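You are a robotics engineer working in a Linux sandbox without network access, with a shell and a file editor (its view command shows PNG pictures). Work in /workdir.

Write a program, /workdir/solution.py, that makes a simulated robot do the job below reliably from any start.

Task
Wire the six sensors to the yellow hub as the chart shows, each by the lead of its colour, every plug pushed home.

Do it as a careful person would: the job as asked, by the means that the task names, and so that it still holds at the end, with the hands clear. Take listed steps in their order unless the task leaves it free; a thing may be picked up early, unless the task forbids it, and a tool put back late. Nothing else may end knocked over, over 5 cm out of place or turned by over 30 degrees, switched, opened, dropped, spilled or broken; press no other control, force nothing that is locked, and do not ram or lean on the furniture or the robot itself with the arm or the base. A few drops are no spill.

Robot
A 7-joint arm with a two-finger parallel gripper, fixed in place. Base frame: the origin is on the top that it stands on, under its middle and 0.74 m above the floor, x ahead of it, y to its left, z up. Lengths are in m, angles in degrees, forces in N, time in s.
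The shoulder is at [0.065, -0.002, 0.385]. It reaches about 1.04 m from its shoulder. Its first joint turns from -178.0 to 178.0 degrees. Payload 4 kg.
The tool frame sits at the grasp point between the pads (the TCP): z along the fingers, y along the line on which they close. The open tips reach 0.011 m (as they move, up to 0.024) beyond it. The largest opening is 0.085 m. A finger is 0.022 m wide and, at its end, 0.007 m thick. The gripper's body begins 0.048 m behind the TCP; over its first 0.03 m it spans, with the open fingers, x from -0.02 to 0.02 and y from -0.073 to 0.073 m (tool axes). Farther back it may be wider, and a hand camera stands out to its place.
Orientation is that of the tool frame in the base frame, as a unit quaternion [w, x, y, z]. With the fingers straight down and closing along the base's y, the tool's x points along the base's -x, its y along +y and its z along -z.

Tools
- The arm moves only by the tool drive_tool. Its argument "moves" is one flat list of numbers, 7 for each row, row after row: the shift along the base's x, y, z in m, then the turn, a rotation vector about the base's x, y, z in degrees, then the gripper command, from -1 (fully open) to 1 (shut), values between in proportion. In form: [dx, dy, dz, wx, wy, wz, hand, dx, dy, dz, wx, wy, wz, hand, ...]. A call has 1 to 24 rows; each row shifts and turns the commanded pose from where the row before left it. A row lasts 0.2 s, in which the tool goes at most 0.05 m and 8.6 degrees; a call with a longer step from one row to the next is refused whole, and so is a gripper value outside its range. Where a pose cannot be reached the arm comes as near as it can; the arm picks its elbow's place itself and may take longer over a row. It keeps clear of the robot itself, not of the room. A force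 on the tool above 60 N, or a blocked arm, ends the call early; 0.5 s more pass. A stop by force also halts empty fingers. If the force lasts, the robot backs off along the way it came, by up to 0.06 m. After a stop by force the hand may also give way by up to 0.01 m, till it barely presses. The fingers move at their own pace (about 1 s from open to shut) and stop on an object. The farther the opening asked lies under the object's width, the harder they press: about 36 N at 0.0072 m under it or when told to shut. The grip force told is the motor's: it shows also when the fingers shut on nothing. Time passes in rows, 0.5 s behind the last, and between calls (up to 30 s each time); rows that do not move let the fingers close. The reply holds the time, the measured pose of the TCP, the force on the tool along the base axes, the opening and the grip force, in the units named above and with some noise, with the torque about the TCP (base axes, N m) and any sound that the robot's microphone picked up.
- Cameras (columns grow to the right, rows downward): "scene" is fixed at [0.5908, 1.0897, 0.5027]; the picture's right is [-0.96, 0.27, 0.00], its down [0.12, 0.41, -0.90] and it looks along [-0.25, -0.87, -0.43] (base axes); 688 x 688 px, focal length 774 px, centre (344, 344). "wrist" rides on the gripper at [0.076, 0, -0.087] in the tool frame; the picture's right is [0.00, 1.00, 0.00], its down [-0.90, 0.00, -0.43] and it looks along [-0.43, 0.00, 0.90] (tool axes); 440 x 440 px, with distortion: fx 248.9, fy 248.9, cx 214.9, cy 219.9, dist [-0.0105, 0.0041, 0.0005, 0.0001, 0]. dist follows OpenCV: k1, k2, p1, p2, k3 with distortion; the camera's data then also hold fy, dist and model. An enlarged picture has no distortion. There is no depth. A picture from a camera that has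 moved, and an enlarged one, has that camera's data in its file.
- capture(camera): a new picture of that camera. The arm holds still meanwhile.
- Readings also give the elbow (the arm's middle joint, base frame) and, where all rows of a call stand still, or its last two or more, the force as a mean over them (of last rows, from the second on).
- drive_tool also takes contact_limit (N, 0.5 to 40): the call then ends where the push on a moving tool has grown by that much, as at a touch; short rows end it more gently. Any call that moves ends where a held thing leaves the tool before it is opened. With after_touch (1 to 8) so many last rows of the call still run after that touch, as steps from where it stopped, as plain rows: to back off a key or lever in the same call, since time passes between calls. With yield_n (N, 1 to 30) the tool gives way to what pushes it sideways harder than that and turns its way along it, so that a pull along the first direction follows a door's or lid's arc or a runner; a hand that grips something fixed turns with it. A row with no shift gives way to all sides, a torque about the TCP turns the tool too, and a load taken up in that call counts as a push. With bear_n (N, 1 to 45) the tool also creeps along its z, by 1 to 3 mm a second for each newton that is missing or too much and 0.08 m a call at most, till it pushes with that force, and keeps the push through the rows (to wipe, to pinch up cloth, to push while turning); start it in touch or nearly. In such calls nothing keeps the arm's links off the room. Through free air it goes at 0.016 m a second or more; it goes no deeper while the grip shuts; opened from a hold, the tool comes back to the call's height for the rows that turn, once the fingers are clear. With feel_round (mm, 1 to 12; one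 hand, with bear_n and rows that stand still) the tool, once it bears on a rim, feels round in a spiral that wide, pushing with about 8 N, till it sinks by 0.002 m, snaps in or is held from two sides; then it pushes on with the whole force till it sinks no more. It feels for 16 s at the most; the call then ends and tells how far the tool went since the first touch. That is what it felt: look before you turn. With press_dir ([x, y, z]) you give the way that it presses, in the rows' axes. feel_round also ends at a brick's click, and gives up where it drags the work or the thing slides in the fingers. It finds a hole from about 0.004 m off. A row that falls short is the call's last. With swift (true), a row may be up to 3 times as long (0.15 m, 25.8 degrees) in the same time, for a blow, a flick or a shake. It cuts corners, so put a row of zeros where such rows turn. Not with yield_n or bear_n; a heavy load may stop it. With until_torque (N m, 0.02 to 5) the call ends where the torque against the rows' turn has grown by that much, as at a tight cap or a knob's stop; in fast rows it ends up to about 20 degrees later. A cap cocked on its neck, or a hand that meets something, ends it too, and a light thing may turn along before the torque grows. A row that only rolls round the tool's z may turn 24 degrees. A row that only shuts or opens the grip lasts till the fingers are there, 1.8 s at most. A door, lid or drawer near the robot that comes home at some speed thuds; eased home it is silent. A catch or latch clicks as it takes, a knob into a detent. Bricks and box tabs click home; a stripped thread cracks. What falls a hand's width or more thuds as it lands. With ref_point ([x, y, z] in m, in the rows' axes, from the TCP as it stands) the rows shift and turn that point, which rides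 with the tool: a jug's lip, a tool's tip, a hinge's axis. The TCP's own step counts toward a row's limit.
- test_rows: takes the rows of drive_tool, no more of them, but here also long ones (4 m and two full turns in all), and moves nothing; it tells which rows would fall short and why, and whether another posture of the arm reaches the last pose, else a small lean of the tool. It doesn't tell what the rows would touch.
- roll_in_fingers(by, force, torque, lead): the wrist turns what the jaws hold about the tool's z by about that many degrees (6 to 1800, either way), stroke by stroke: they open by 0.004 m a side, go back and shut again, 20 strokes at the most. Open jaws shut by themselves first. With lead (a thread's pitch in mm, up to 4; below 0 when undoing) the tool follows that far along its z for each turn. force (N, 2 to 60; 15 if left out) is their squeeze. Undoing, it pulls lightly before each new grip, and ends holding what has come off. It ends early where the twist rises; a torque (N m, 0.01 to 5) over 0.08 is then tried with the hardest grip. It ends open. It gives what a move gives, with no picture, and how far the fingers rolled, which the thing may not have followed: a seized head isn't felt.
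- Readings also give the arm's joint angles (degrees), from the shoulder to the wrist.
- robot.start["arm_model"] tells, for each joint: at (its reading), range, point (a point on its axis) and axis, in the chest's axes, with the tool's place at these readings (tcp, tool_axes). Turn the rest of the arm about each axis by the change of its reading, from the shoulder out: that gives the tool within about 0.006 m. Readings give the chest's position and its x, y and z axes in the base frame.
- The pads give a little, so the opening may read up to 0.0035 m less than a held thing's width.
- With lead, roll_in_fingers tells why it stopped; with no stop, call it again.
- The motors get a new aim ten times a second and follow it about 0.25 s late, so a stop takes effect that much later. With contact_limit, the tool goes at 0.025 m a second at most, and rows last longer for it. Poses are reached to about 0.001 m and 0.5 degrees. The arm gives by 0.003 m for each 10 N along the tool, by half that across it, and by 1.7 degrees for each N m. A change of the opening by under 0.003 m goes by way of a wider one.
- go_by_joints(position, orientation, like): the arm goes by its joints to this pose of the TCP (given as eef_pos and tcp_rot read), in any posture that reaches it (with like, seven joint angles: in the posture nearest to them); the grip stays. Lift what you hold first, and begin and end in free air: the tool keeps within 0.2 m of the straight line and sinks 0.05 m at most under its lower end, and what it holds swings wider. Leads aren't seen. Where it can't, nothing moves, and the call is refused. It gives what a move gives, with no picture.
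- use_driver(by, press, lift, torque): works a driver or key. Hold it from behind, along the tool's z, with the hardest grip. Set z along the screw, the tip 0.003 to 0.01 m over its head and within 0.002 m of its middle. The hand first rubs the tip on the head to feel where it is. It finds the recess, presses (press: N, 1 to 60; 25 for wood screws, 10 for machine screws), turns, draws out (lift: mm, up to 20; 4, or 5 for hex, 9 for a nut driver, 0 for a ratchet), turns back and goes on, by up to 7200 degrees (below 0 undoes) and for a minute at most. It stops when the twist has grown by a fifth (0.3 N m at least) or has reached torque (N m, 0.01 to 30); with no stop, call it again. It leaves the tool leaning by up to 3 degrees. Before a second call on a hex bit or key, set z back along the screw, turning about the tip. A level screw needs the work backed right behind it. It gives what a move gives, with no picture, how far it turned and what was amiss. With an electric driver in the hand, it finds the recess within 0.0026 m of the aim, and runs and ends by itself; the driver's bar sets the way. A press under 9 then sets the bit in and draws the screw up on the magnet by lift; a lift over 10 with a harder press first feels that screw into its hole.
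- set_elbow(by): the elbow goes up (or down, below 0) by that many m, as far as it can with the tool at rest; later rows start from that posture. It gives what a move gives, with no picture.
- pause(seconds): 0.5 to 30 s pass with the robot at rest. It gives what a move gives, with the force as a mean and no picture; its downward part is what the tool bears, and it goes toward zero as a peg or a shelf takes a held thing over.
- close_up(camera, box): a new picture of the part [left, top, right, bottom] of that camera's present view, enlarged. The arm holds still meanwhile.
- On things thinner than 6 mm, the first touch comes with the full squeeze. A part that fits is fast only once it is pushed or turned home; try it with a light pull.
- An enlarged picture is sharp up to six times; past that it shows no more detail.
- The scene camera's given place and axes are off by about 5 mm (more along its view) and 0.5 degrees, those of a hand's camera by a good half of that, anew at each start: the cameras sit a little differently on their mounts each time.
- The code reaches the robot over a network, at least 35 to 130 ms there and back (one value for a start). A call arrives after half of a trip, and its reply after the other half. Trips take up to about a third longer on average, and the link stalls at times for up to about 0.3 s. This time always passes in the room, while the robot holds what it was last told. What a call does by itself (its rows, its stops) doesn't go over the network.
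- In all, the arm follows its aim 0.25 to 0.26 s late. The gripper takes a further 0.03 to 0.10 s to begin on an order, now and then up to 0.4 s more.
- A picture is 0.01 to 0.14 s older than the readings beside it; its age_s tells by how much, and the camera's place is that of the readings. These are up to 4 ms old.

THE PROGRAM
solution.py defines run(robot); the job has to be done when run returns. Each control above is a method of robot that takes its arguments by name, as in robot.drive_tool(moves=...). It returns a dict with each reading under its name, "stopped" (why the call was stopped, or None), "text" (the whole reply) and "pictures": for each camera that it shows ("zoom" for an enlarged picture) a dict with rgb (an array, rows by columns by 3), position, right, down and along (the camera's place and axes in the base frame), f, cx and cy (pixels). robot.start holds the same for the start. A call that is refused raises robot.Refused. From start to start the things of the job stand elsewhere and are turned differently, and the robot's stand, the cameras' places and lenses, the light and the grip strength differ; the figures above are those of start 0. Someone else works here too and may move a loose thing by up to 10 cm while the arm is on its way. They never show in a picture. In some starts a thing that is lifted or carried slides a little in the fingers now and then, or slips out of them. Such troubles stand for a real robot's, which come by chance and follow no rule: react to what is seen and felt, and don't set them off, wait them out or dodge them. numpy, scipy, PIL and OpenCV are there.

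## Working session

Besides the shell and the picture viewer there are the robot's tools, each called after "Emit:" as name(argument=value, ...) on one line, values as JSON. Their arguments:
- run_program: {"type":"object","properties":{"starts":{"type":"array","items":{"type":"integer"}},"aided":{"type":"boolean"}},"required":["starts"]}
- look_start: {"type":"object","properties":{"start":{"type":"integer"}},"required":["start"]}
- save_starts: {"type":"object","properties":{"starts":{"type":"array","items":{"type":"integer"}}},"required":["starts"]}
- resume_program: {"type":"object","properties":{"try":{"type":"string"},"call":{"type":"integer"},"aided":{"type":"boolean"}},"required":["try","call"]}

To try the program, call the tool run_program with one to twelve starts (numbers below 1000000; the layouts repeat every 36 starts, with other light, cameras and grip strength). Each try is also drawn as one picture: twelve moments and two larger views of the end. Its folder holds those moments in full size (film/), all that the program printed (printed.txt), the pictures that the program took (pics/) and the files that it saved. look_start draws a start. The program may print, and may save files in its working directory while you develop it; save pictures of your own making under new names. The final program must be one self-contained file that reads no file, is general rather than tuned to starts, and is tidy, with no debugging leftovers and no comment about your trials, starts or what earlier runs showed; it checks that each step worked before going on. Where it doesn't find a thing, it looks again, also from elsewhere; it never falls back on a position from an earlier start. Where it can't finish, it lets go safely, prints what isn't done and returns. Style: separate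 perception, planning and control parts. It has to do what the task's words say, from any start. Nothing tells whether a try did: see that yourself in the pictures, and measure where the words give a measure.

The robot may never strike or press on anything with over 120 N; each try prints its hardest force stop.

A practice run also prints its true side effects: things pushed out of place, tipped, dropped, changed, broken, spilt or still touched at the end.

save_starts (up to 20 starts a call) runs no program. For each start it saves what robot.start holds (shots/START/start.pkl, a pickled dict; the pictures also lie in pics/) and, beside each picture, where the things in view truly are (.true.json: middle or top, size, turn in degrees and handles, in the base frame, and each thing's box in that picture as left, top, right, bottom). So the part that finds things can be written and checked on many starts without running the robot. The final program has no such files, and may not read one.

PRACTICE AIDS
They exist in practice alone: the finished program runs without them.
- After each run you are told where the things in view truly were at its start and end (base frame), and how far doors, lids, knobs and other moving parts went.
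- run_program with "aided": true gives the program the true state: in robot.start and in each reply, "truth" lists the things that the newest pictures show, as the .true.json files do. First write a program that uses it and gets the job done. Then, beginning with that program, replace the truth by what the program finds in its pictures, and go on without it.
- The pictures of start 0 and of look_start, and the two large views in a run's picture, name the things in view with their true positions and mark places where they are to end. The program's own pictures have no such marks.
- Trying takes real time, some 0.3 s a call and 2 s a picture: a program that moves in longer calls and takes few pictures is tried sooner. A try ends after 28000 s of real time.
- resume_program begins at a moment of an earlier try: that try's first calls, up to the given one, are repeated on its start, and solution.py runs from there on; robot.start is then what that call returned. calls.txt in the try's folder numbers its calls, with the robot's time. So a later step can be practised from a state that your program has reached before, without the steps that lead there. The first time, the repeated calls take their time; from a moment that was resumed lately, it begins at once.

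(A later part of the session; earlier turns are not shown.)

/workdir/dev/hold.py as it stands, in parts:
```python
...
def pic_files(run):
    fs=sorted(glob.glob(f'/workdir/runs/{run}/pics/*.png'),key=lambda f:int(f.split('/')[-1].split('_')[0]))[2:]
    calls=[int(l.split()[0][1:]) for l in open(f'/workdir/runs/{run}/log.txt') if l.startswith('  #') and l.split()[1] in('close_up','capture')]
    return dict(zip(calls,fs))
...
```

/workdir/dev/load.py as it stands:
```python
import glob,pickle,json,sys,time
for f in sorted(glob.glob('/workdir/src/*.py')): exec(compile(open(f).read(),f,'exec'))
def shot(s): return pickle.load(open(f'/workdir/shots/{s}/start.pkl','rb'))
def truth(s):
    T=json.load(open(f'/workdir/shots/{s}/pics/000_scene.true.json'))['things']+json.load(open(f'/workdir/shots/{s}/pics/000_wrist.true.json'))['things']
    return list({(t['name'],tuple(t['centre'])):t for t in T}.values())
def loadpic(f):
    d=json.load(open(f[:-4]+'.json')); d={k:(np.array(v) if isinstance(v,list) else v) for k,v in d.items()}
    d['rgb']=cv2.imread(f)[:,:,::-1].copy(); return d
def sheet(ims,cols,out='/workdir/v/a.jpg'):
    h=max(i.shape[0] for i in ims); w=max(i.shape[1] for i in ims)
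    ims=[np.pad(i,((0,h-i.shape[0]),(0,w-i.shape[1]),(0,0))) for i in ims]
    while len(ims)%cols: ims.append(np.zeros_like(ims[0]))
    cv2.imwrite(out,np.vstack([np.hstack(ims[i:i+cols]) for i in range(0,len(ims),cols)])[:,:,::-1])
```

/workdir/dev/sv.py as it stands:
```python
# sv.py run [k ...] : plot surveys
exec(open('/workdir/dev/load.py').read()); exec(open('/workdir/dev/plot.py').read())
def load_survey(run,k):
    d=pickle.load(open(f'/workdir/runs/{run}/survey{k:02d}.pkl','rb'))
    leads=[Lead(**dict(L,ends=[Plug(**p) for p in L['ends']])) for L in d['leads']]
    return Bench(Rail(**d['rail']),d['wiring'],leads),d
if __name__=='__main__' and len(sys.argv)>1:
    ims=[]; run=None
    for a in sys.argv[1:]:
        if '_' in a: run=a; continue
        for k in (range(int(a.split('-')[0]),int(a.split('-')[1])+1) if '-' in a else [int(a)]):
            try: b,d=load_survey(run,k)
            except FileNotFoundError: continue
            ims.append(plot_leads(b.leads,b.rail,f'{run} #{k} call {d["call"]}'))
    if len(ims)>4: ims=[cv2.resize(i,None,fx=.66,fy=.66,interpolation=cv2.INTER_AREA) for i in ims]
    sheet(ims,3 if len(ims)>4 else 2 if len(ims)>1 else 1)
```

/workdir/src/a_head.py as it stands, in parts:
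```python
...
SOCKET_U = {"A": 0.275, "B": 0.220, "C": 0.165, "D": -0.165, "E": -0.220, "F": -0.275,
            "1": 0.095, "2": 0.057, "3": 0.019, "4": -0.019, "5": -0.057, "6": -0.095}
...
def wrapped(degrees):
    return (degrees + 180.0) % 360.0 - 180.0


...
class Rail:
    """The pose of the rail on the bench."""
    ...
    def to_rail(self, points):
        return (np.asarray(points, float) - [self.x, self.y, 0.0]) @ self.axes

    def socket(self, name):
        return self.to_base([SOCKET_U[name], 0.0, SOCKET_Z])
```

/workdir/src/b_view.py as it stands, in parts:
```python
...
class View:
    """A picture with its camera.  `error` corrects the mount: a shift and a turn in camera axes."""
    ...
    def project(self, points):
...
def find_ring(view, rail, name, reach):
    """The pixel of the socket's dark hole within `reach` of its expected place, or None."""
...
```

View /workdir/v/b.jpg

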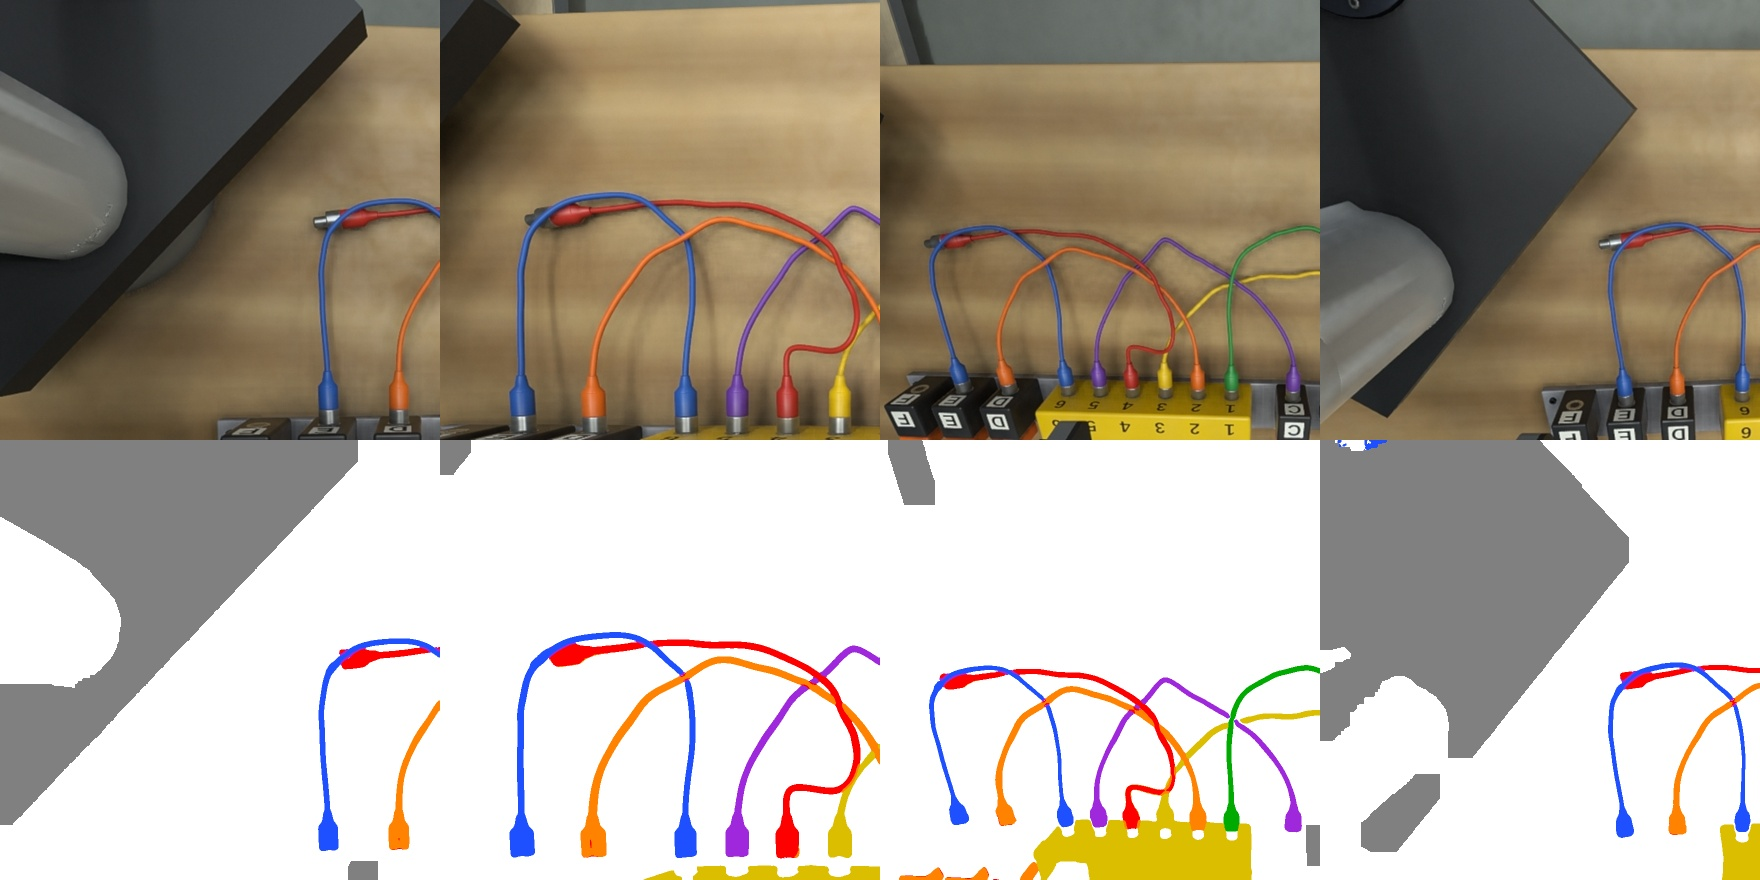

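```bash
cd /workdir && python dev/sv.py 011_start1 1-4 14-19 011_start12 14-15 && echo ok; sed -n '/^SURVEY 1 /,/^SURVEY 2 /p' runs/011_start1/log.txt | grep -v close_up | cut -c1-190 | sed -E 's/ j\[[^]]*\]//' | head -70
```

```text
ok
SURVEY 1 call 33 undone 12 
STEP connect purple plug(195.0,103.4,7.5) grip (195.0,103.4,24.6) y6.2 p0.0 r0.0 rad7.5 o27 -> C (165.0,24.4,62.1) y-90.0 p-0.0 r0.0 cost 13.0
  alt connect blue plug(-222.6,80.2,7.5) grip (-222.6,80.2,24.6) y0.6 p0.0 r0.0 rad7.5 o27 -> E (-218.8,24.4,62.1) y90.0 p0.0 r4.0 cost 13.0
  alt connect yellow plug(207.5,150.2,7.5) grip (207.5,150.2,24.6) y176.1 p0.0 r0.0 rad7.5 o27 -> A (272.6,24.4,61.9) y90.0 p0.0 r-8.0 cost 15.6
  #34 t50 drive n15  (188.6,152.3,145.9) y6.3 p0.2 r-0.1 F[-0.6  0.1  0. ] w27.0  
  #36 t52 drive n8  (195.0,103.8,72.8) y6.3 p0.2 r-0.1 F[ 0.4 -0.4  0.7] w27.0  
  REFIND (195.0,103.4,7.5)->(198.7,108.0,6.1) dir 6->7 tilt 0.0->5.0 fit 0.23
  TAKE (198.7,108.0,24.6) y6.7 p0.0 r0.0 o27
  #38 t54 drive n1 {'contact_limit': 12.0} (198.5,107.7,48.2) y6.7 p0.2 r-0.1 F[ 0.2  0.5 -1.1] w27.0  
  #39 t55 drive n1 {'contact_limit': 6} (198.6,107.6,51.0) y6.7 p0.1 r-0.1 F[ 0.5 -0.5  0.9] w27.0  
  #40 t56 drive n1 {'contact_limit': 6} (197.8,108.0,49.0) y6.7 p0.2 r-0.1 F[-0.6 -0.1  0.4] w27.0  
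  #41 t56 drive n1 {'contact_limit': 6} (199.3,107.4,49.4) y6.7 p-0.2 r0.2 F[ 0.4  0.1 -0.2] w27.0  
  #42 t58 drive n5 {'contact_limit': 6.0} (196.8,108.2,24.8) y6.7 p0.0 r0.1 F[-0.2 -0.9  0.6] w27.0  
  #43 t59 drive n1 {'contact_limit': 6} (198.5,107.9,25.1) y6.7 p0.0 r0.1 F[-0.4 -0.1  0.1] w27.0  
  #44 t60 drive n1  (198.3,107.9,25.1) y6.7 p0.0 r0.1 F[-0.1 -0.2 -0.2] w15.1  
  CARRY
  #45 t70 drive n22 {'contact_limit': 6.0} (166.4,55.5,61.9) y-89.8 p-0.1 r-0.3 F[0.3 0.  0.8] w15.1  
  PUSH home (165.0,24.8,62.6) y-90.0 p0.0 r0.0
  HOLD was mid[ 0.4  0.  17.6] tip[35.4 -0.  17.6] tilt-0.0 fit0.23 | found mid[ 0.1 -2.7 17.6] tip[35.1 -2.4 17.2] tilt-0.6 fit257.36
  #47 t71 drive n4 {'contact_limit': 12.0} (164.1,39.5,63.3) y-89.9 p0.7 r-0.2 F[0.3 0.1 0.3] w15.1  
  #48 t72 drive n1 {'contact_limit': 6} (163.2,38.7,62.1) y-89.8 p0.6 r-0.2 F[-0.2 -0.1  0.1] w15.1  
  #49 t73 drive n1 {'contact_limit': 6} (163.4,38.9,63.3) y-90.3 p0.2 r0.1 F[-0.4  0.7 -0.3] w15.1  
  #50 t74 drive n1 {'contact_limit': 6} (162.3,38.7,61.6) y-89.8 p1.0 r0.2 F[-0.4 -0.4 -0.7] w15.1  
  #51 t74 drive n1 {'contact_limit': 6} (162.6,38.4,61.9) y-89.8 p0.2 r0.1 F[ 0.2  0.5 -0.3] w15.1  
  #52 t75 drive n1 {'contact_limit': 6} (162.6,38.8,63.4) y-90.3 p0.6 r-0.3 F[-0.6 -0.6 -0.1] w15.1  
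  #53 t77 drive n6  (162.4,36.1,63.7) y-89.3 p1.4 r0.1 F[ 0.4 10.   0.6] w15.1  
  #54 t78 drive n5  (163.4,56.1,63.0) y-89.7 p0.6 r0.1 F[-0.4 -0.2 -0.7] w15.1  
  HOLD was mid[ 0.1 -2.7 17.6] tip[35.1 -2.4 17.2] tilt-0.6 fit257.36 | found mid[ 0.3 -2.6 17.5] tip[35.3 -2.5 16.9] tilt-0.8 fit214.83
  #56 t80 drive n4 {'contact_limit': 12.0} (163.3,40.4,60.6) y-89.7 p0.7 r0.0 F[-0.9  0.4 -0.3] w15.1  
  #57 t81 drive n1 {'contact_limit': 6} (161.8,38.8,59.2) y-90.2 p0.7 r0.0 F[0.8 0.6 0.1] w15.1  
  #58 t82 drive n1 {'contact_limit': 6} (162.4,39.9,59.2) y-90.1 p1.2 r0.1 F[ 0.  -0.4  0.3] w15.1  
  #59 t82 drive n1 {'contact_limit': 6} (162.1,38.3,60.1) y-90.2 p1.1 r0.1 F[ 0.  -0.6  0. ] w15.1  
  #60 t83 drive n1 {'contact_limit': 6} (162.0,38.3,59.9) y-89.6 p0.7 r-0.3 F[ 0.7 -0.3  0.6] w15.1  
  #61 t84 drive n1 {'contact_limit': 6} (162.7,38.8,59.7) y-90.1 p0.7 r0.4 F[-0.7 -0.6 -0.2] w15.1  
  #62 t86 drive n6  (162.6,35.9,60.2) y-89.7 p1.6 r-0.3 F[-1.  10.6 -0.5] w15.1  
  #63 t87 drive n5  (161.9,57.6,60.3) y-89.9 p0.7 r-0.2 F[0.1 0.4 0. ] w15.1  
  HOLD was mid[ 0.3 -2.6 17.5] tip[35.3 -2.5 16.9] tilt-0.8 fit214.83 | found mid[ 0.2 -3.1 17.3] tip[35.2 -2.7 16.7] tilt-1.1 fit224.85
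  #65 t89 drive n4 {'contact_limit': 12.0} (164.1,39.6,64.9) y-89.9 p1.1 r-0.5 F[ 0.1  0.6 -0.5] w15.1  
  #66 t89 drive n1 {'contact_limit': 6} (161.7,39.2,64.9) y-89.9 p1.1 r0.3 F[-0.6 -0.8 -0.7] w15.1  
  #67 t90 drive n1 {'contact_limit': 6} (162.7,39.8,65.8) y-90.0 p1.0 r0.3 F[ 0.2 -0.6 -0.6] w15.1  
  #68 t91 drive n1 {'contact_limit': 6} (162.9,38.7,63.9) y-89.9 p1.1 r-0.5 F[0.2 0.4 0.1] w15.1  
  #69 t92 drive n1 {'contact_limit': 6} (162.5,38.7,66.7) y-90.4 p1.1 r0.3 F[0.3 0.  0.1] w15.1  
  #70 t92 drive n1 {'contact_limit': 6} (162.4,38.8,64.8) y-90.0 p1.0 r0.2 F[-0.1 -0.1  0.1] w15.1  
  #71 t94 drive n6  (161.1,35.8,65.5) y-89.4 p1.9 r-0.3 F[-0.4 10.4  1.4] w15.1  
  #72 t96 drive n5  (161.0,54.4,64.2) y-89.9 p1.2 r-0.4 F[ 0.9 -0.8 -0.7] w15.1  
  HOLD was mid[ 0.2 -3.1 17.3] tip[35.2 -2.7 16.7] tilt-1.1 fit224.85 | found mid[ 0.2 -2.7 17.2] tip[35.2 -2.5 16.4] tilt-1.3 fit225.53
  #74 t97 drive n4 {'contact_limit': 12.0} (163.9,38.7,62.4) y-89.9 p1.2 r-0.4 F[0.4 0.9 0.1] w15.1  
  #75 t98 drive n1 {'contact_limit': 6} (163.9,39.1,61.8) y-89.9 p1.5 r-0.0 F[ 0.7  0.3 -0.5] w15.1  
  #76 t99 drive n1 {'contact_limit': 6} (163.4,39.1,60.8) y-89.9 p1.4 r-0.1 F[ 0.  -0.7  0. ] w15.1  
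  #77 t100 drive n1 {'contact_limit': 6} (164.6,38.0,63.6) y-89.9 p1.4 r-0.1 F[ 1.  -0.1 -0.2] w15.1  
  #78 t100 drive n1 {'contact_limit': 6} (165.2,39.1,62.0) y-90.3 p1.0 r0.3 F[-0.4  0.2 -0.6] w15.1  
  #79 t102 drive n6  (167.1,30.7,63.5) y-89.5 p1.8 r0.1 F[ 3.   6.2 -0.5] w15.1  
  #80 t104 drive n7  (167.0,25.1,63.7) y-89.2 p2.3 r0.1 F[ 2.3 13.3 -1.2] w15.1 snap 
  #81 t105 drive n2  (167.5,25.2,62.9) y-89.8 p1.2 r0.0 F[ 2.5 -0.5  0.7] w15.1  
  #82 t106 drive n1  (166.1,25.3,62.1) y-89.8 p1.2 r0.0 F[ 0.5 -0.  -0.2] w23.1  
  HOME C 
  WITHDRAW
  #83 t108 drive n1 {'contact_limit': 6.0} (166.3,24.9,102.1) y-89.8 p1.3 r0.2 F[ 0.2 -0.1  0.1] w23.1  
  #84 t115 drive n4 {'contact_limit': 5} (164.5,26.2,259.1) y-89.8 p1.3 r0.2 F[-0.   0.3  0.5] w23.1  
  #85 t120 drive n24  (-142.3,43.9,353.9) y89.9 p-18.9 r-4.4 F[-0.6 -0.4  0.2] w85.0  
  #86 t121 drive n1  (-142.8,44.6,353.8) y89.7 p-18.8 r-4.2 F[-0.1  0.1  0.2] w85.0  
  #90 t124 drive n7  (117.1,36.2,349.4) y89.8 p-20.1 r2.8 F[ 0.3 -0.4 -0.8] w85.0  
  #94 t126 drive n5  (114.6,176.5,355.0) y89.9 p2.9 r2.4 F[-0.1  0.6  0.1] w85.0  
  #95 t128 set_e n0 {'by': 0.3} (114.6,176.6,354.9) y89.9 p2.8 r2.5 F[ 0.6 -0.1 -0.3] w85.0  
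  #99 t131 drive n7  (-144.1,194.2,379.2) y90.0 p4.4 r-4.3 F[-0.2  0.2 -0.7] w85.0  
SURVEY 2 call 102 undone 11 C:-0.7
```

```bash
cd /workdir && for s in 0 3 18 34 1 12; do echo "== $s"; grep -A1 -E "^RAIL" runs/011_start$s/log.txt | tr '\n' ' ' | sed -E 's/np.float64//g' | cut -c1-220; echo; python - <<E
import re
L=open('runs/011_start$s/log.txt').read().split('\n')
out=[];cur=None
for i,l in enumerate(L):
    if 'PUSH home' in l: cur=[re.search(r' y(\S+)',l).group(1)[:3],0,None]
    if 'HOLD was' in l:
        m=re.search(r'found mid\[(.*?)\] tip\[(.*?)\] tilt(\S+) fit(\S+)',l); tip=[float(x) for x in m.group(2).split()]
        cur[1]+=1
        if cur[2] is None: cur[2]=f"y{tip[1]:.1f},z{tip[2]:.1f},f{float(m.group(4))/1000:.2f}"
    if l.startswith('  HOME'):
        m=re.search(r'\((\S+?),(\S+?),(\S+?)\)',L[i-1]); s=l.split()[1]
        U={"A":275,"B":220,"C":165,"D":-165,"E":-220,"F":-275,"1":95,"2":57,"3":19,"4":-19,"5":-57,"6":-95}
        out.append(f"{s}({cur[0]} n{cur[1]} {cur[2]} v{m.group(2)})")
print(' '.join(out))
E
done; cat src/b_view.py | sed -n 95,190p
```

```text
== 0
RAIL Rail(x=(0.4450677736982085), y=(0.14803926330408412), yaw=(44.923228357764884)) [-0.00054888  0.00212594 -0.0003001   0.12801619  0.17249455  0.07249352]   #13 capture 

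A(-90 n1 y0.1,z17.2,f0.29 v22.2) 3(90. n1 y-0.5,z17.0,f0.07 v23.7) 5(90. n1 y-0.5,z16.1,f0.14 v22.9) C(-90 n1 y-0.2,z17.0,f0.27 v22.7) 1(90. n1 y-0.5,z17.4,f0.10 v22.8) B(-90 n1 y-0.3,z30.4,f0.20 v25.1) E(90. n1 y-0.9,z19.4,f0.10 v22.7) 6(90. n1 y-0.2,z20.1,f0.11 v24.7) 2(90. n1 y-0.4,z16.9,f0.08 v24.4) D(90. n1 y-0.6,z17.5,f0.10 v23.4) 4(-90 n3 y-0.1,z19.5,f0.24 v22.8) F(90. n1 y-0.7,z15.2,f0.08 v25.0)
== 3
RAIL Rail(x=(0.4696605228127697), y=(0.19074018399899723), yaw=(-0.14367788428048955)) [ 0.001569    0.00062151 -0.00123528  0.07083691 -0.27799427  0.02308769]   #13 capture 

A(90. n1 y0.2,z16.8,f0.11 v25.0) 3(90. n1 y0.1,z18.6,f0.08 v24.9) B(90. n1 y-0.3,z23.1,f0.08 v24.5) 1(90. n1 y-0.4,z16.9,f0.13 v24.1) E(90. n1 y-0.2,z17.7,f0.09 v22.5)
== 18
RAIL Rail(x=(0.4699419453766728), y=(0.2405294652077326), yaw=(-0.05211452747871633)) [-0.00517675  0.00259949 -0.00051787  0.01106926 -0.3052343   0.03193132]   #13 capture 

6(90. n1 y0.5,z18.5,f0.13 v23.0) E(90. n1 y0.1,z16.9,f0.10 v23.4) 5(90. n1 y-0.3,z21.2,f0.12 v21.8) C(90. n1 y0.4,z19.5,f0.06 v24.2) F(90. n1 y0.1,z16.9,f0.09 v22.2) 4(90. n1 y0.0,z16.8,f0.10 v23.1) 3(90. n1 y0.6,z17.7,f0.07 v22.9) A(90. n1 y0.6,z18.0,f0.10 v24.5) 2(90. n1 y0.7,z17.6,f0.11 v23.8) D(90. n1 y0.5,z17.7,f0.09 v23.0) 1(90. n1 y-0.0,z17.4,f0.11 v22.6) B(90. n1 y0.4,z21.7,f0.10 v24.2)
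== 34
RAIL Rail(x=(0.5195491495772554), y=(0.09054908279985277), yaw=(-0.1211406518626227)) [-0.0021067   0.00106467  0.00275091  0.24047764 -0.12616972  0.08572451]   #13 capture 

C(-90 n1 y-0.7,z15.5,f0.22 v21.1) 5(90. n1 y0.2,z18.6,f0.10 v23.5) 1(90. n1 y0.2,z17.1,f0.10 v25.4) B(-90 n1 y-0.7,z25.1,f0.21 v24.5) E(90. n1 y-0.3,z16.8,f0.08 v24.6) 6(90. n1 y0.0,z22.8,f0.09 v22.4) F(90. n1 y-0.6,z23.4,f0.10 v26.3) 4(90. n1 y-0.1,z20.9,f0.06 v24.5) 3(90. n1 y-0.2,z18.9,f0.11 v25.5) A(90. n1 y0.0,z32.0,f0.15 v26.5) 2(90. n1 y0.4,z17.9,f0.08 v21.5) D(90. n1 y-0.1,z17.7,f0.07 v22.1)
== 1
RAIL Rail(x=(0.429562635097864), y=(-0.30199812813862625), yaw=(314.4839695089623)) [-2.68470748e-03  3.35040108e-05  2.26805956e-03 -4.15456888e-01  -1.23212615e-03  4.28324448e-01] 

C(-90 n4 y-2.4,z17.2,f0.26 v25.3) 5(90. n1 y-3.0,z31.5,f0.27 v24.1) E(90. n1 y-2.5,z18.2,f0.11 v20.7) 6(90. n1 y-2.2,z17.5,f0.10 v22.5) 2(90. n1 y-2.0,z17.1,f0.08 v23.1) D(90. n1 y-2.5,z16.8,f0.11 v21.1) A(90. n1 y-2.2,z17.5,f0.08 v25.4) 3(90. n1 y-2.9,z17.6,f0.10 v21.6) B(90. n1 y-2.3,z27.9,f0.18 v25.7) 1(90. n1 y-3.0,z17.3,f0.10 v24.7) F(90. n1 y-2.4,z23.2,f0.10 v22.4) 4(90. n1 y-2.1,z18.9,f0.07 v23.3)
== 12
RAIL Rail(x=(0.5207201761671202), y=(-0.009634410882834447), yaw=(0.04265583322433265)) [ 0.00223713 -0.00322061  0.00241879 -0.03676291  0.25637962  0.2887328 ]   #13 capture 

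E(90. n1 y1.2,z23.1,f0.11 v22.9) 6(90. n1 y1.4,z22.2,f0.09 v23.4) 5(90. n1 y1.0,z16.8,f0.08 v22.2) C(90. n1 y1.7,z16.7,f0.07 v23.1) F(90. n1 y1.0,z17.0,f0.08 v20.8) 4(90. n1 y1.3,z22.7,f0.10 v25.2) 3(90. n1 y0.7,z17.6,f0.06 v23.1) A(-90 n1 y0.4,z28.3,f0.25 v25.1) D(90. n1 y1.2,z17.6,f0.09 v22.1) B(90. n1 y1.0,z23.4,f0.05 v24.1) 1(90. n1 y0.4,z16.8,f0.08 v22.3) 2(90. n1 y1.2,z17.0,f0.06 v24.3)
                                 options=dict(initial_simplex=simplex, xatol=5e-4, fatol=1e-3)).x
    backs = [[SOCKET_U[name] + du, SENSOR_BACK_V + dv, SENSOR_TOP] for name in SENSORS
             for du in (-0.01, 0, 0.01) for dv in (-0.012, -0.006, 0, 0.006)]
    rails = [rail_at(pose), rail_at(pose + [0, 0, 180 / 300])]
    votes = [view.sample(orange, rail.to_base(backs)).mean() for rail in rails]
    return rails[int(np.argmax(votes))], -misfit(pose), abs(votes[0] - votes[1])


def find_rail(view):
    """The rail's rough pose from the yellow hub in any picture, or None."""
    yellow = hue_mask(view.rgb, (39, 62), 0.60).astype(np.uint8)
    yellow = cv2.morphologyEx(yellow, cv2.MORPH_CLOSE, np.ones((3, 3)))
    yellow = cv2.morphologyEx(ndimage.binary_fill_holes(yellow).astype(np.uint8), cv2.MORPH_OPEN, np.ones((7, 7)))
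    orange = hue_mask(view.rgb, (8, 27), 0.62, 0.3).astype(np.float32)
    count, labels, stats, centres = cv2.connectedComponentsWithStats(yellow)
    best, best_overlap = None, 0.7
    for index in range(1, count):
        middle = view.on_level(centres[index], np.mean(HUB_BOX[2]))
        if middle is None or not 0.2 < np.hypot(*middle[:2]) < 0.85:
            continue
        depth = (middle - view.position) @ view.axes[:, 2]
        if not 0.005 < stats[index, cv2.CC_STAT_AREA] * (depth / view.f) ** 2 < 0.04:
            continue
        rail, overlap, certainty = rail_from_blob(view, (labels == index).astype(np.uint8), middle, orange)
        if overlap > best_overlap and certainty > 0.08:
            best, best_overlap = rail, overlap
    return best


def behind_open_fingers(view, points):
    """Which points the open gripper hides, or nearly hides, from the hand camera."""
    local = (np.asarray(points) - view.position) @ view.axes
    across, down = np.abs(local[..., 0] / local[..., 2]), local[..., 1] / local[..., 2]
    return (down > 0.55) | ((down > 0.08) & (across > 0.24))


def find_ring(view, rail, name, reach):
    """The pixel of the socket's dark hole within `reach` of its expected place, or None."""
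    step = 0.00025
    half, rim = int((reach + RING_RADIUS) / step), int(0.0082 / step)
    du, dz = np.meshgrid(*[np.arange(-half, half + 1) * step] * 2)
    face = rail.to_base(np.stack([SOCKET_U[name] + du, 0 * du, SOCKET_Z + dz], -1))
    if not view.shows(face[half, half], margin=15) or behind_open_fingers(view, face[half, half]):
        return None
    patch = view.sample(view.rgb.astype(np.float32), face).mean(-1)
    radius = np.hypot(*np.meshgrid(*[np.arange(-rim, rim + 1) * step] * 2))
    template = np.clip((radius - HOLE_RADIUS) / 0.001, -1, 1).astype(np.float32)
    inside = (radius <= rim * step).astype(np.float32)
    match = np.nan_to_num(cv2.matchTemplate(patch, template, cv2.TM_CCOEFF_NORMED, mask=inside), posinf=0, neginf=0)
    row, column = np.unravel_index(np.argmax(match), match.shape)
    if match[row, column] < 0.7 or not (0 < row < len(match) - 1 and 0 < column < len(match) - 1):
        return None
    offset = [index + peak_offset(line) + rim - half for index, line in
              ((column, match[row, column - 1:column + 2]), (row, match[row - 1:row + 2, column]))]
    return view.project(rail.to_base([SOCKET_U[name] + offset[0] * step, 0, SOCKET_Z + offset[1] * step]))


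def peak_offset(three):
    """Where the parabola through three neighbouring values peaks, from the middle one."""
    bend = three[0] - 2 * three[1] + three[2]
    return 0.5 * (three[0] - three[2]) / bend if bend < 0 else 0.0


def calibrate(pictures, rail):
    """Fits the rail's pose and the hand camera's mount to the sockets seen from several poses.

    Returns the rail, the mount's error and whether the fit is sound.
    """
    error, spread = np.zeros(6), np.array([0.003] * 3 + [0.4] * 3)
    for reach in (0.014, 0.007, 0.003):
        sightings = []
        for picture in pictures:
            view = View(picture, error)
            rings = {name: find_ring(view, rail, name, reach) for name in SOCKET_U}
            sightings.append({name: pixel for name, pixel in rings.items() if pixel is not None})
        if sum(len(rings) >= 3 for rings in sightings) < 3:
            return rail, error, False

        def misfit(guess):
            trial, parts = Rail(*guess[:3]), [guess[3:] / spread]
            for picture, rings in zip(pictures, sightings):
                if rings:
                    expected = View(picture, guess[3:]).project([trial.socket(name) for name in rings])
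                    parts.append((expected - list(rings.values())).ravel() / 0.3)
            return np.concatenate(parts)

        fit = optimize.least_squares(misfit, [rail.x, rail.y, rail.yaw, *error], loss="soft_l1",
                                     x_scale=[0.003, 0.003, 0.4, *spread])
        rail, error = Rail(*fit.x[:3]), fit.x[3:]
    return rail, error, len(fit.fun) >= 40 and np.percentile(np.abs(fit.fun[6:]), 80) < 2.5
```

```bash
cd /workdir && sed -n 1,75p src/b_view.py; cat dev/hold.py | head -30; ls runs/011_start1/pics | head -12; head -16 runs/011_start1/log.txt | cut -c1-170
```

```text
# ---------------------------------------------------------------------------
# Perception: pictures and colours
# ---------------------------------------------------------------------------
class View:
    """A picture with its camera.  `error` corrects the mount: a shift and a turn in camera axes."""

    def __init__(self, picture, error=np.zeros(6)):
        self.picture = picture
        self.rgb = np.asarray(picture["rgb"])
        self.f, self.cx, self.cy = picture["f"], picture["cx"], picture["cy"]
        self.dist = np.asarray(picture.get("dist", np.zeros(5)), float)
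        told = np.column_stack([picture["right"], picture["down"], picture["along"]])
        told = Rotation.from_matrix(told).as_matrix()
        self.position = np.asarray(picture["position"], float) + told @ error[:3]
        self.axes = told @ turn(error[3:])
        self.tool_axes = told @ CAMERA_AXES.T
        self.tool_position = picture["position"] - self.tool_axes @ CAMERA_AT

    def project(self, points):
        local = (np.asarray(points, float) - self.position) @ self.axes
        depth = np.maximum(local[..., 2], 1e-3)
        x, y = np.clip(local[..., 0] / depth, -3, 3), np.clip(local[..., 1] / depth, -3, 3)
        k1, k2, p1, p2, k3 = self.dist
        r2 = x * x + y * y
        gain = 1 + r2 * (k1 + r2 * (k2 + r2 * k3))
        x, y = (x * gain + 2 * p1 * x * y + p2 * (r2 + 2 * x * x),
                y * gain + p1 * (r2 + 2 * y * y) + 2 * p2 * x * y)
        return np.stack([self.cx + self.f * x, self.cy + self.f * y], -1)

    def on_level(self, pixel, z):
        """Where the pixel's ray meets the level z, or None."""
        ray = self.axes @ [(pixel[0] - self.cx) / self.f, (pixel[1] - self.cy) / self.f, 1.0]
        if ray[2] > -0.02:
            return None
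        return self.position + ray * (z - self.position[2]) / ray[2]

    def shows(self, points, margin=2):
        pixels = self.project(points)
        return np.all((pixels >= margin) & (pixels <= len(self.rgb) - 1 - margin), axis=-1)

    def sample(self, image, points):
        """The image's values at these points of the room (0 outside the picture)."""
        pixels = self.project(points).astype(np.float32)
        grid = pixels if pixels.ndim == 3 else pixels.reshape(-1, 1, 2)
        values = cv2.remap(image, grid, None, cv2.INTER_LINEAR, borderValue=0)
        return values.reshape(pixels.shape[:-1] + image.shape[2:])

    def box_round(self, points, least=74):
        """A square part of the picture that holds the points, for an enlarged picture."""
        pixels, size = self.project(points).reshape(-1, 2), len(self.rgb)
        low, high = pixels.min(0), pixels.max(0)
        side = int(np.clip(np.max(high - low), least, size))
        left, top = np.clip(np.round((low + high - side) / 2), 0, size - side).astype(int)
        return [int(left), int(top), int(left + side), int(top + side)]


def hue_mask(rgb, hues, saturation, value=0.2):
    hsv = cv2.cvtColor(rgb.astype(np.float32) / 255, cv2.COLOR_RGB2HSV)
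    return ((hsv[..., 0] >= hues[0]) & (hsv[..., 0] <= hues[1])
            & (hsv[..., 1] >= saturation) & (hsv[..., 2] >= value))


def box_corners(box):
    return np.array([[u, v, z] for u in box[0] for v in box[1] for z in box[2]])


def fill_outline(mask, pixels):
    """Fills the convex outline of the pixels in the mask."""
    outline = cv2.convexHull(np.clip(np.round(pixels * 8), -1e5, 1e5).astype(np.int32))
    return cv2.fillConvexPoly(mask, outline, 1, shift=3)


# ---------------------------------------------------------------------------
# Perception: the rail and its sockets
# ---------------------------------------------------------------------------
exec(open('/workdir/dev/sv.py').read().split("if __name__")[0])
import re
num=r'-?\d+\.?\d*'
def vec(s): return np.array([float(x) for x in re.findall(num,s)])
@lru_cache(None)
def pic_files(run):
    fs=sorted(glob.glob(f'/workdir/runs/{run}/pics/*.png'),key=lambda f:int(f.split('/')[-1].split('_')[0]))[2:]
    calls=[int(l.split()[0][1:]) for l in open(f'/workdir/runs/{run}/log.txt') if l.startswith('  #') and l.split()[1] in('close_up','capture')]
    return dict(zip(calls,fs))
def hold_cases(pattern):
    out=[]
    for f in sorted(glob.glob(f'/workdir/runs/{pattern}*/log.txt')):
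        run=f.split('/')[3]; L=open(f).read().split('\n')
        for i,l in enumerate(L):
            if l.startswith('STEP'): step=l
            if l.startswith('SURVEY'): k=int(l.split()[1])
            if 'close_up' in l: call=int(l.split()[0][1:])
            if 'HOLD' in l:
                mids=[vec(x)/1000 for x in re.findall(r'mid\[([^]]*)\]',l)]; tips=[vec(x)/1000 for x in re.findall(r'tip\[([^]]*)\]',l)]
                c=step.split()[2]
                out.append(dict(run=run,k=k,call=call,colour=c,socket=step.split('-> ')[1][0],holds=[Plug(c,t,unit(t-m)) for m,t in zip(mids,tips)]))
    return out
def case_view(c):
    d=pickle.load(open(f"/workdir/runs/{c['run']}/survey01.pkl",'rb'))
    f=pic_files(c['run'])[c['call']]
    v=View(loadpic(f),d['err']); return v,d['gains'],Pose.of(v.tool_position,v.tool_axes),Rail(**d['rail'])
def draw(v,plugs,cols,text,size=400):
    im=np.ascontiguousarray((255*(v.rgb/255.)**0.7).astype(np.uint8)); s=size/len(im); im=cv2.resize(im,(size,size),interpolation=cv2.INTER_CUBIC)
    for p,col in zip(plugs,cols):
        for q in v.project(np.vstack([plug_outline(p,v.position),p.tip])): cv2.circle(im,(int((q[0]+.5)*s),int((q[1]+.5)*s)),1,col,-1)
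000_scene.json
000_scene.png
000_wrist.json
000_wrist.png
004_wrist.json
004_wrist.png
006_wrist.json
006_wrist.png
008_wrist.json
008_wrist.png
011_wrist.json
011_wrist.png
  #1 t1 drive n2  (543.7,-12.5,423.4) y180.0 p0.1 r0.1 F[0.3 0.6 0.2] w85.3 j[38, 41, 84, 74, -41, 97, -143]  
  #2 t14 go_by n0  (328.5,-162.0,353.4) y45.2 p-18.5 r-3.5 F[ 0.3 -0.1  0.6] w85.3 j[-56, 2, -7, 118, -21, 59, 106]  
  #3 capture
  #4 t16 drive n7  (479.8,-261.0,203.6) y45.0 p7.0 r0.1 F[ 0.6  0.  -0.8] w85.3 j[-28, 38, 0, 91, 8, 52, 67]  
  #5 capture
  #6 t18 drive n8  (572.0,-358.4,162.9) y85.1 p40.2 r-1.1 F[ 0.7 -0.5 -1.1] w85.3 j[-8, 54, 14, 85, 44, 40, 67]  
  #7 capture
  #8 t20 drive n7  (484.2,-253.1,161.6) y45.2 p45.1 r0.3 F[ 0.2  0.3 -1. ] w85.3 j[-1, 60, 16, 75, 23, 73, 45]  
  #9 capture
  #10 t23 drive n7  (400.0,-183.2,163.2) y4.9 p40.3 r1.4 F[-0.5  0.6  1. ] w85.3 j[-8, 56, 16, 80, 2, 81, 27]  
  #11 capture
  #12 t26 drive n11  (359.1,-168.3,352.1) y44.9 p-18.8 r-4.1 F[-0.1 -0.5 -0.3] w85.3 j[-48, 5, -1, 115, -22, 57, 103]  
RAIL Rail(x=np.float64(0.429562635097864), y=np.float64(-0.30199812813862625), yaw=np.float64(314.4839695089623)) [-2.68470748e-03  3.35040108e-05  2.26805956e-03 -4.1545
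 -1.23212615e-03  4.28324448e-01]
  #13 capture
  #14 t28 drive n9  (-27.6,6.7,378.7) y90.2 p38.5 r-6.9 F[ 0.1  0.4 -0.7] w85.3 j[-12, 28, 3, 86, 34, 82, 47]  
```

```bash
cd /workdir && cat > dev/t_cal2.py <<'E'
import sys; args=sys.argv[1:]; sys.argv=sys.argv[:1]
exec(open('/workdir/dev/hold.py').read())
TRUE={'011_start1':(0.4315,-0.3045,-45),'011_start12':(0.52,-0.0095,0),'011_start3':(0.47,0.1905,0),'011_start18':(0.47,0.2405,0),'011_start34':(0.52,0.0905,0),'011_start0':(0.4455,0.1485,45)}
np.set_printoptions(suppress=True,linewidth=200,precision=2)
for run,tr in TRUE.items():
    b,d=load_survey(run,1); F=pic_files(run); pics=[loadpic(F[c]) for c in sorted(F)[1:5]]
    S=[{n:p for n in SOCKET_U if (p:=find_ring(View(pic,d['err']),b.rail,n,0.003)) is not None} for pic in pics]
    spread=np.array([0.003]*3+[0.4]*3)
    def res(g,rail=None):
        r=rail or Rail(*g[:3])
        return [(View(pic,g[3:]).project([r.socket(n) for n in s])-list(s.values())) for pic,s in zip(pics,S)]
    for name,rail in(('free',None),('true',Rail(*tr))):
        f=optimize.least_squares(lambda g:np.concatenate([g[3:]/spread]+[x.ravel()/.3 for x in res(g,rail)]),[*tr,*np.zeros(6)],loss='soft_l1',x_scale=[.003,.003,.4,*spread])
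        R=res(f.x,rail)
        print(run,name,'rail',Rail(*tr).to_rail([*f.x[:2],0])[:2]*1000,round(wrapped(f.x[2]-tr[2]),2),'err',f.x[3:6]*1000,f.x[6:],'cost',round(f.cost,1),'n',[len(s) for s in S],'mean',np.array([x.mean(0) for x in R]).ravel(),'sd',np.array([x.std() for x in R]))
        if rail is None:
            C=np.linalg.inv(f.jac.T@f.jac); print('    sd',np.sqrt(np.diag(C))*[1000,1000,1,1000,1000,1000,1,1,1],'age',[p.get('age_s') for p in pics])
E
python dev/t_cal2.py
```

```text
011_start1 free rail [-3.14  0.4 ] -0.52 err [-2.69  0.03  2.27] [-0.42 -0.    0.43] cost 19.6 n [9, 5, 8, 6] mean [-0.16  0.03  0.05  0.15  0.03 -0.09  0.21 -0.05] sd [0.3  0.3  0.15 0.37]
    sd [0.29 0.33 0.1  0.58 0.41 0.17 0.1  0.09 0.07] age [0.11, 0.121, 0.099, 0.11]
011_start1 true rail [-8.63  8.63] 0.02 err [0.56 0.29 2.23] [-0.4   0.12  0.13] cost 46.0 n [9, 5, 8, 6] mean [-0.66  0.09  0.1   0.8   0.05 -0.04  0.53 -0.79] sd [0.44 0.5  0.19 0.8 ]
011_start12 free rail [ 0.72 -0.13] 0.04 err [ 2.24 -3.22  2.42] [-0.04  0.26  0.29] cost 5.6 n [9, 5, 8, 6] mean [ 0.03  0.12  0.06 -0.06 -0.06 -0.12 -0.03  0.05] sd [0.11 0.13 0.06 0.1 ]
    sd [0.3  0.12 0.07 0.42 0.31 0.12 0.08 0.06 0.06] age [0.017, 0.033, 0.016, 0.023]
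011_start12 true rail [ 0.   28.89] -0.34 err [ 1.5  -3.35  2.43] [-0.05  0.24  0.34] cost 11.9 n [9, 5, 8, 6] mean [ 0.09  0.07  0.16 -0.31 -0.07 -0.12 -0.09  0.36] sd [0.1  0.26 0.1  0.25]
011_start3 free rail [-0.34  0.24] -0.14 err [ 1.57  0.62 -1.24] [ 0.07 -0.28  0.02] cost 5.7 n [10, 5, 8, 6] mean [ 0.01 -0.    0.05 -0.03 -0.08 -0.02  0.05  0.06] sd [0.18 0.1  0.07 0.11]
    sd [0.32 0.13 0.07 0.46 0.33 0.13 0.08 0.06 0.06] age [0.025, 0.022, 0.03, 0.048]
011_start3 true rail [0.   1.14] 0.69 err [ 2.01  0.71 -1.19] [ 0.06 -0.26 -0.06] cost 9.8 n [10, 5, 8, 6] mean [-0.1   0.05  0.01 -0.14 -0.08 -0.03  0.27  0.11] sd [0.21 0.14 0.09 0.12]
011_start18 free rail [-0.06  0.03] -0.05 err [-5.18  2.6  -0.52] [ 0.01 -0.31  0.03] cost 11.6 n [10, 5, 8, 6] mean [-0.11  0.08 -0.07 -0.11  0.31  0.06 -0.1  -0.08] sd [0.2  0.15 0.17 0.06]
    sd [0.35 0.14 0.08 0.52 0.35 0.15 0.08 0.07 0.06] age [0.04, 0.035, 0.042, 0.027]
011_start18 true rail [ 0.   -2.15] -0.0 err [-5.03  2.56 -0.5 ] [-0.   -0.31  0.01] cost 12.2 n [10, 5, 8, 6] mean [-0.14  0.08 -0.07 -0.18  0.3   0.06 -0.06 -0.04] sd [0.2  0.19 0.17 0.08]
011_start34 free rail [-0.45  0.05] -0.12 err [-2.11  1.07  2.75] [ 0.24 -0.13  0.09] cost 6.0 n [9, 5, 8, 6] mean [-0.06 -0.02 -0.09  0.04  0.17  0.03 -0.03 -0.03] sd [0.14 0.13 0.13 0.09]
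    sd [0.32 0.13 0.07 0.47 0.33 0.14 0.08 0.07 0.06] age [0.112, 0.098, 0.118, 0.105]
011_start34 true rail [0.  3.2] -0.15 err [-1.6   1.04  2.76] [ 0.23 -0.1   0.01] cost 7.4 n [9, 5, 8, 6] mean [-0.17 -0.02 -0.04  0.05  0.18  0.03  0.06 -0.05] sd [0.15 0.13 0.15 0.11]
011_start0 free rail [-0.63 -0.02] -0.08 err [-0.55  2.13 -0.3 ] [0.13 0.17 0.07] cost 6.6 n [10, 5, 8, 6] mean [-0.06 -0.01 -0.1   0.18  0.21 -0.13 -0.06  0.03] sd [0.1  0.18 0.18 0.11]
    sd [0.26 0.27 0.08 0.48 0.35 0.14 0.08 0.06 0.07] age [0.096, 0.079, 0.073, 0.08]
011_start0 true rail [11.71 11.71] 0.29 err [ 0.12  2.05 -0.35] [0.12 0.19 0.  ] cost 8.7 n [10, 5, 8, 6] mean [-0.12 -0.   -0.05  0.37  0.24 -0.09 -0.04 -0.1 ] sd [0.11 0.22 0.18 0.08]
```

```bash
cd /workdir && cat > dev/t_cal3.py <<'E'
import sys; args=sys.argv[1:]; sys.argv=sys.argv[:1]
exec(open('/workdir/dev/hold.py').read())
np.set_printoptions(suppress=True,linewidth=200,precision=2)
run='011_start1'
b,d=load_survey(run,1); F=pic_files(run); pics=[loadpic(F[c]) for c in sorted(F)[1:5]]
print({k:v for k,v in pics[0].items() if k not in('rgb',)})
ims=[]
for pic in pics:
    v=View(pic,d['err']); s={n:p for n in SOCKET_U if (p:=find_ring(v,b.rail,n,0.003)) is not None}
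    print({n:tuple(np.round(p-v.project(b.rail.socket(n)),2).tolist()) for n,p in s.items()})
    ims.append(pic['rgb'])
sheet(ims,4)
E
python dev/t_cal3.py; for s in 1 12 3; do python -c "
import json;d=json.load(open('/workdir/runs/011_start$s/pics/004_wrist.json'));print({k:d[k] for k in d if k in('f','fy','cx','cy','dist')})"; done
```

```text
{'position': array([ 0.54, -0.2 ,  0.28]), 'right': array([ 0.71, -0.71,  0.  ]), 'down': array([-0.6 , -0.6 ,  0.54]), 'along': array([-0.38, -0.38, -0.84]), 'f': 248.9, 'cx': 214.9, 'cy': 219.9, 'fy': 248.9, 'dist': array([-0.01,  0.  ,  0.  ,  0.  ,  0.  ]), 'model': 'radial', 'age_s': 0.11}
{'B': (0.59, -0.42), 'C': (0.53, -0.19), 'D': (-0.25, 0.7), '1': (0.26, -0.24), '2': (0.21, -0.24), '3': (0.06, -0.12), '4': (0.02, -0.03), '5': (-0.07, 0.02), '6': (0.05, 0.28)}
{'A': (-0.3, -0.02), 'B': (-0.39, -0.17), 'C': (-0.32, -0.05), '1': (0.07, -0.32), '2': (0.69, -0.2)}
{'C': (-0.1, 0.17), 'D': (0.38, 0.14), '1': (-0.16, 0.12), '2': (-0.17, 0.06), '3': (-0.18, 0.1), '4': (-0.08, 0.11), '5': (-0.07, 0.01), '6': (0.14, 0.02)}
{'D': (-0.32, -0.06), 'E': (-0.66, -0.08), 'F': (-0.88, -0.08), '4': (0.49, 0.33), '5': (0.19, 0.07), '6': (-0.09, 0.12)}
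{'f': 248.9, 'cx': 214.9, 'cy': 219.9, 'fy': 248.9, 'dist': [-0.0105, 0.0041, 0.0005, 0.0001, 0]}
{'f': 248.9, 'cx': 214.9, 'cy': 219.9, 'fy': 248.9, 'dist': [-0.0105, 0.0041, 0.0005, 0.0001, 0]}
{'f': 248.9, 'cx': 214.9, 'cy': 219.9, 'fy': 248.9, 'dist': [-0.0105, 0.0041, 0.0005, 0.0001, 0]}
```

```bash
cd /workdir && cat > dev/t_cal4.py <<'E'
import sys; args=sys.argv[1:]; sys.argv=sys.argv[:1]
exec(open('/workdir/dev/hold.py').read())
np.set_printoptions(suppress=True,linewidth=200,precision=2)
for run in('011_start1','011_start34','011_start12'):
    F=pic_files(run); C=sorted(F); out=[]
    for c in C[:140]:
        if c+1 in F and c-1 not in F and c+2 in F:
            P=[json.load(open(F[c+i][:-4]+'.json')) for i in range(3)]
            out.append([np.linalg.norm(np.subtract(P[i]['position'],P[i+1]['position']))*1000 for i in(0,1)])
    print(run,np.array(out)[:16].T)
print(json.load(open(F[C[1]][:-4]+'.json')))
print(json.load(open(F[C[20]][:-4]+'.json')))
E
python dev/t_cal4.py; head -30 runs/011_start1/calls.txt | cut -c1-200
```

```text
011_start1 [[0.3  0.22 1.19 0.28 0.1  0.1  0.1  0.1  0.1  0.2  0.33 0.37 0.   0.3  0.   0.24]
 [0.22 0.22 0.32 0.22 0.   0.14 0.1  0.14 0.1  0.14 0.   0.1  0.1  0.22 0.17 0.14]]
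011_start34 [[0.1  0.1  0.14 0.32 0.14 0.22 0.24 0.41 0.1  0.22 0.28 0.2  0.17 0.14 0.14 0.1 ]
 [0.1  0.14 0.2  0.14 0.1  0.17 0.1  0.22 0.1  0.17 0.41 0.1  0.1  0.17 0.17 0.1 ]]
011_start12 [[0.1  0.24 0.14 0.3  0.1  0.14 0.17 0.14 0.14 0.1  0.24 0.2  0.22 0.17 0.2  0.17]
 [0.1  0.14 0.   0.2  0.1  0.1  0.   0.1  0.   0.1  0.17 0.14 0.14 0.17 0.   0.14]]
{'position': [0.515, 0.1356, 0.2773], 'right': [0.9999, 0.0121, -0.0012], 'down': [0.0107, -0.8408, 0.5413], 'along': [0.0056, -0.5413, -0.8409], 'f': 248.9, 'cx': 214.9, 'cy': 219.9, 'fy': 248.9, 'dist': [-0.0105, 0.0041, 0.0005, 0.0001, 0], 'model': 'radial', 'age_s': 0.017}
{'position': [0.3984, 0.1172, 0.2184], 'right': [-0.0226, -0.9997, -0.0007], 'down': [-0.8336, 0.0185, 0.5521], 'along': [-0.552, 0.013, -0.8338], 'f': 991.9, 'cx': -0.4, 'cy': 387.6, 'age_s': 0.043}
1 1.0 s drive_tool
2 14.2 s go_by_joints
3 14.3 s capture
4 16.3 s drive_tool
5 16.3 s capture
6 18.5 s drive_tool
7 18.5 s capture
8 20.5 s drive_tool
9 20.6 s capture
10 22.6 s drive_tool
11 22.7 s capture
12 26.0 s drive_tool
13 26.1 s capture
14 28.4 s drive_tool
15 28.5 s capture
16 29.7 s drive_tool
17 29.8 s capture
18 32.3 s drive_tool
19 32.3 s close_up
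20 32.5 s close_up
21 32.6 s close_up
22 34.7 s drive_tool
23 34.8 s close_up
24 34.9 s close_up
25 35.0 s close_up
26 36.7 s drive_tool
27 36.8 s close_up
28 36.9 s close_up
29 37.1 s close_up
30 39.4 s drive_tool
```

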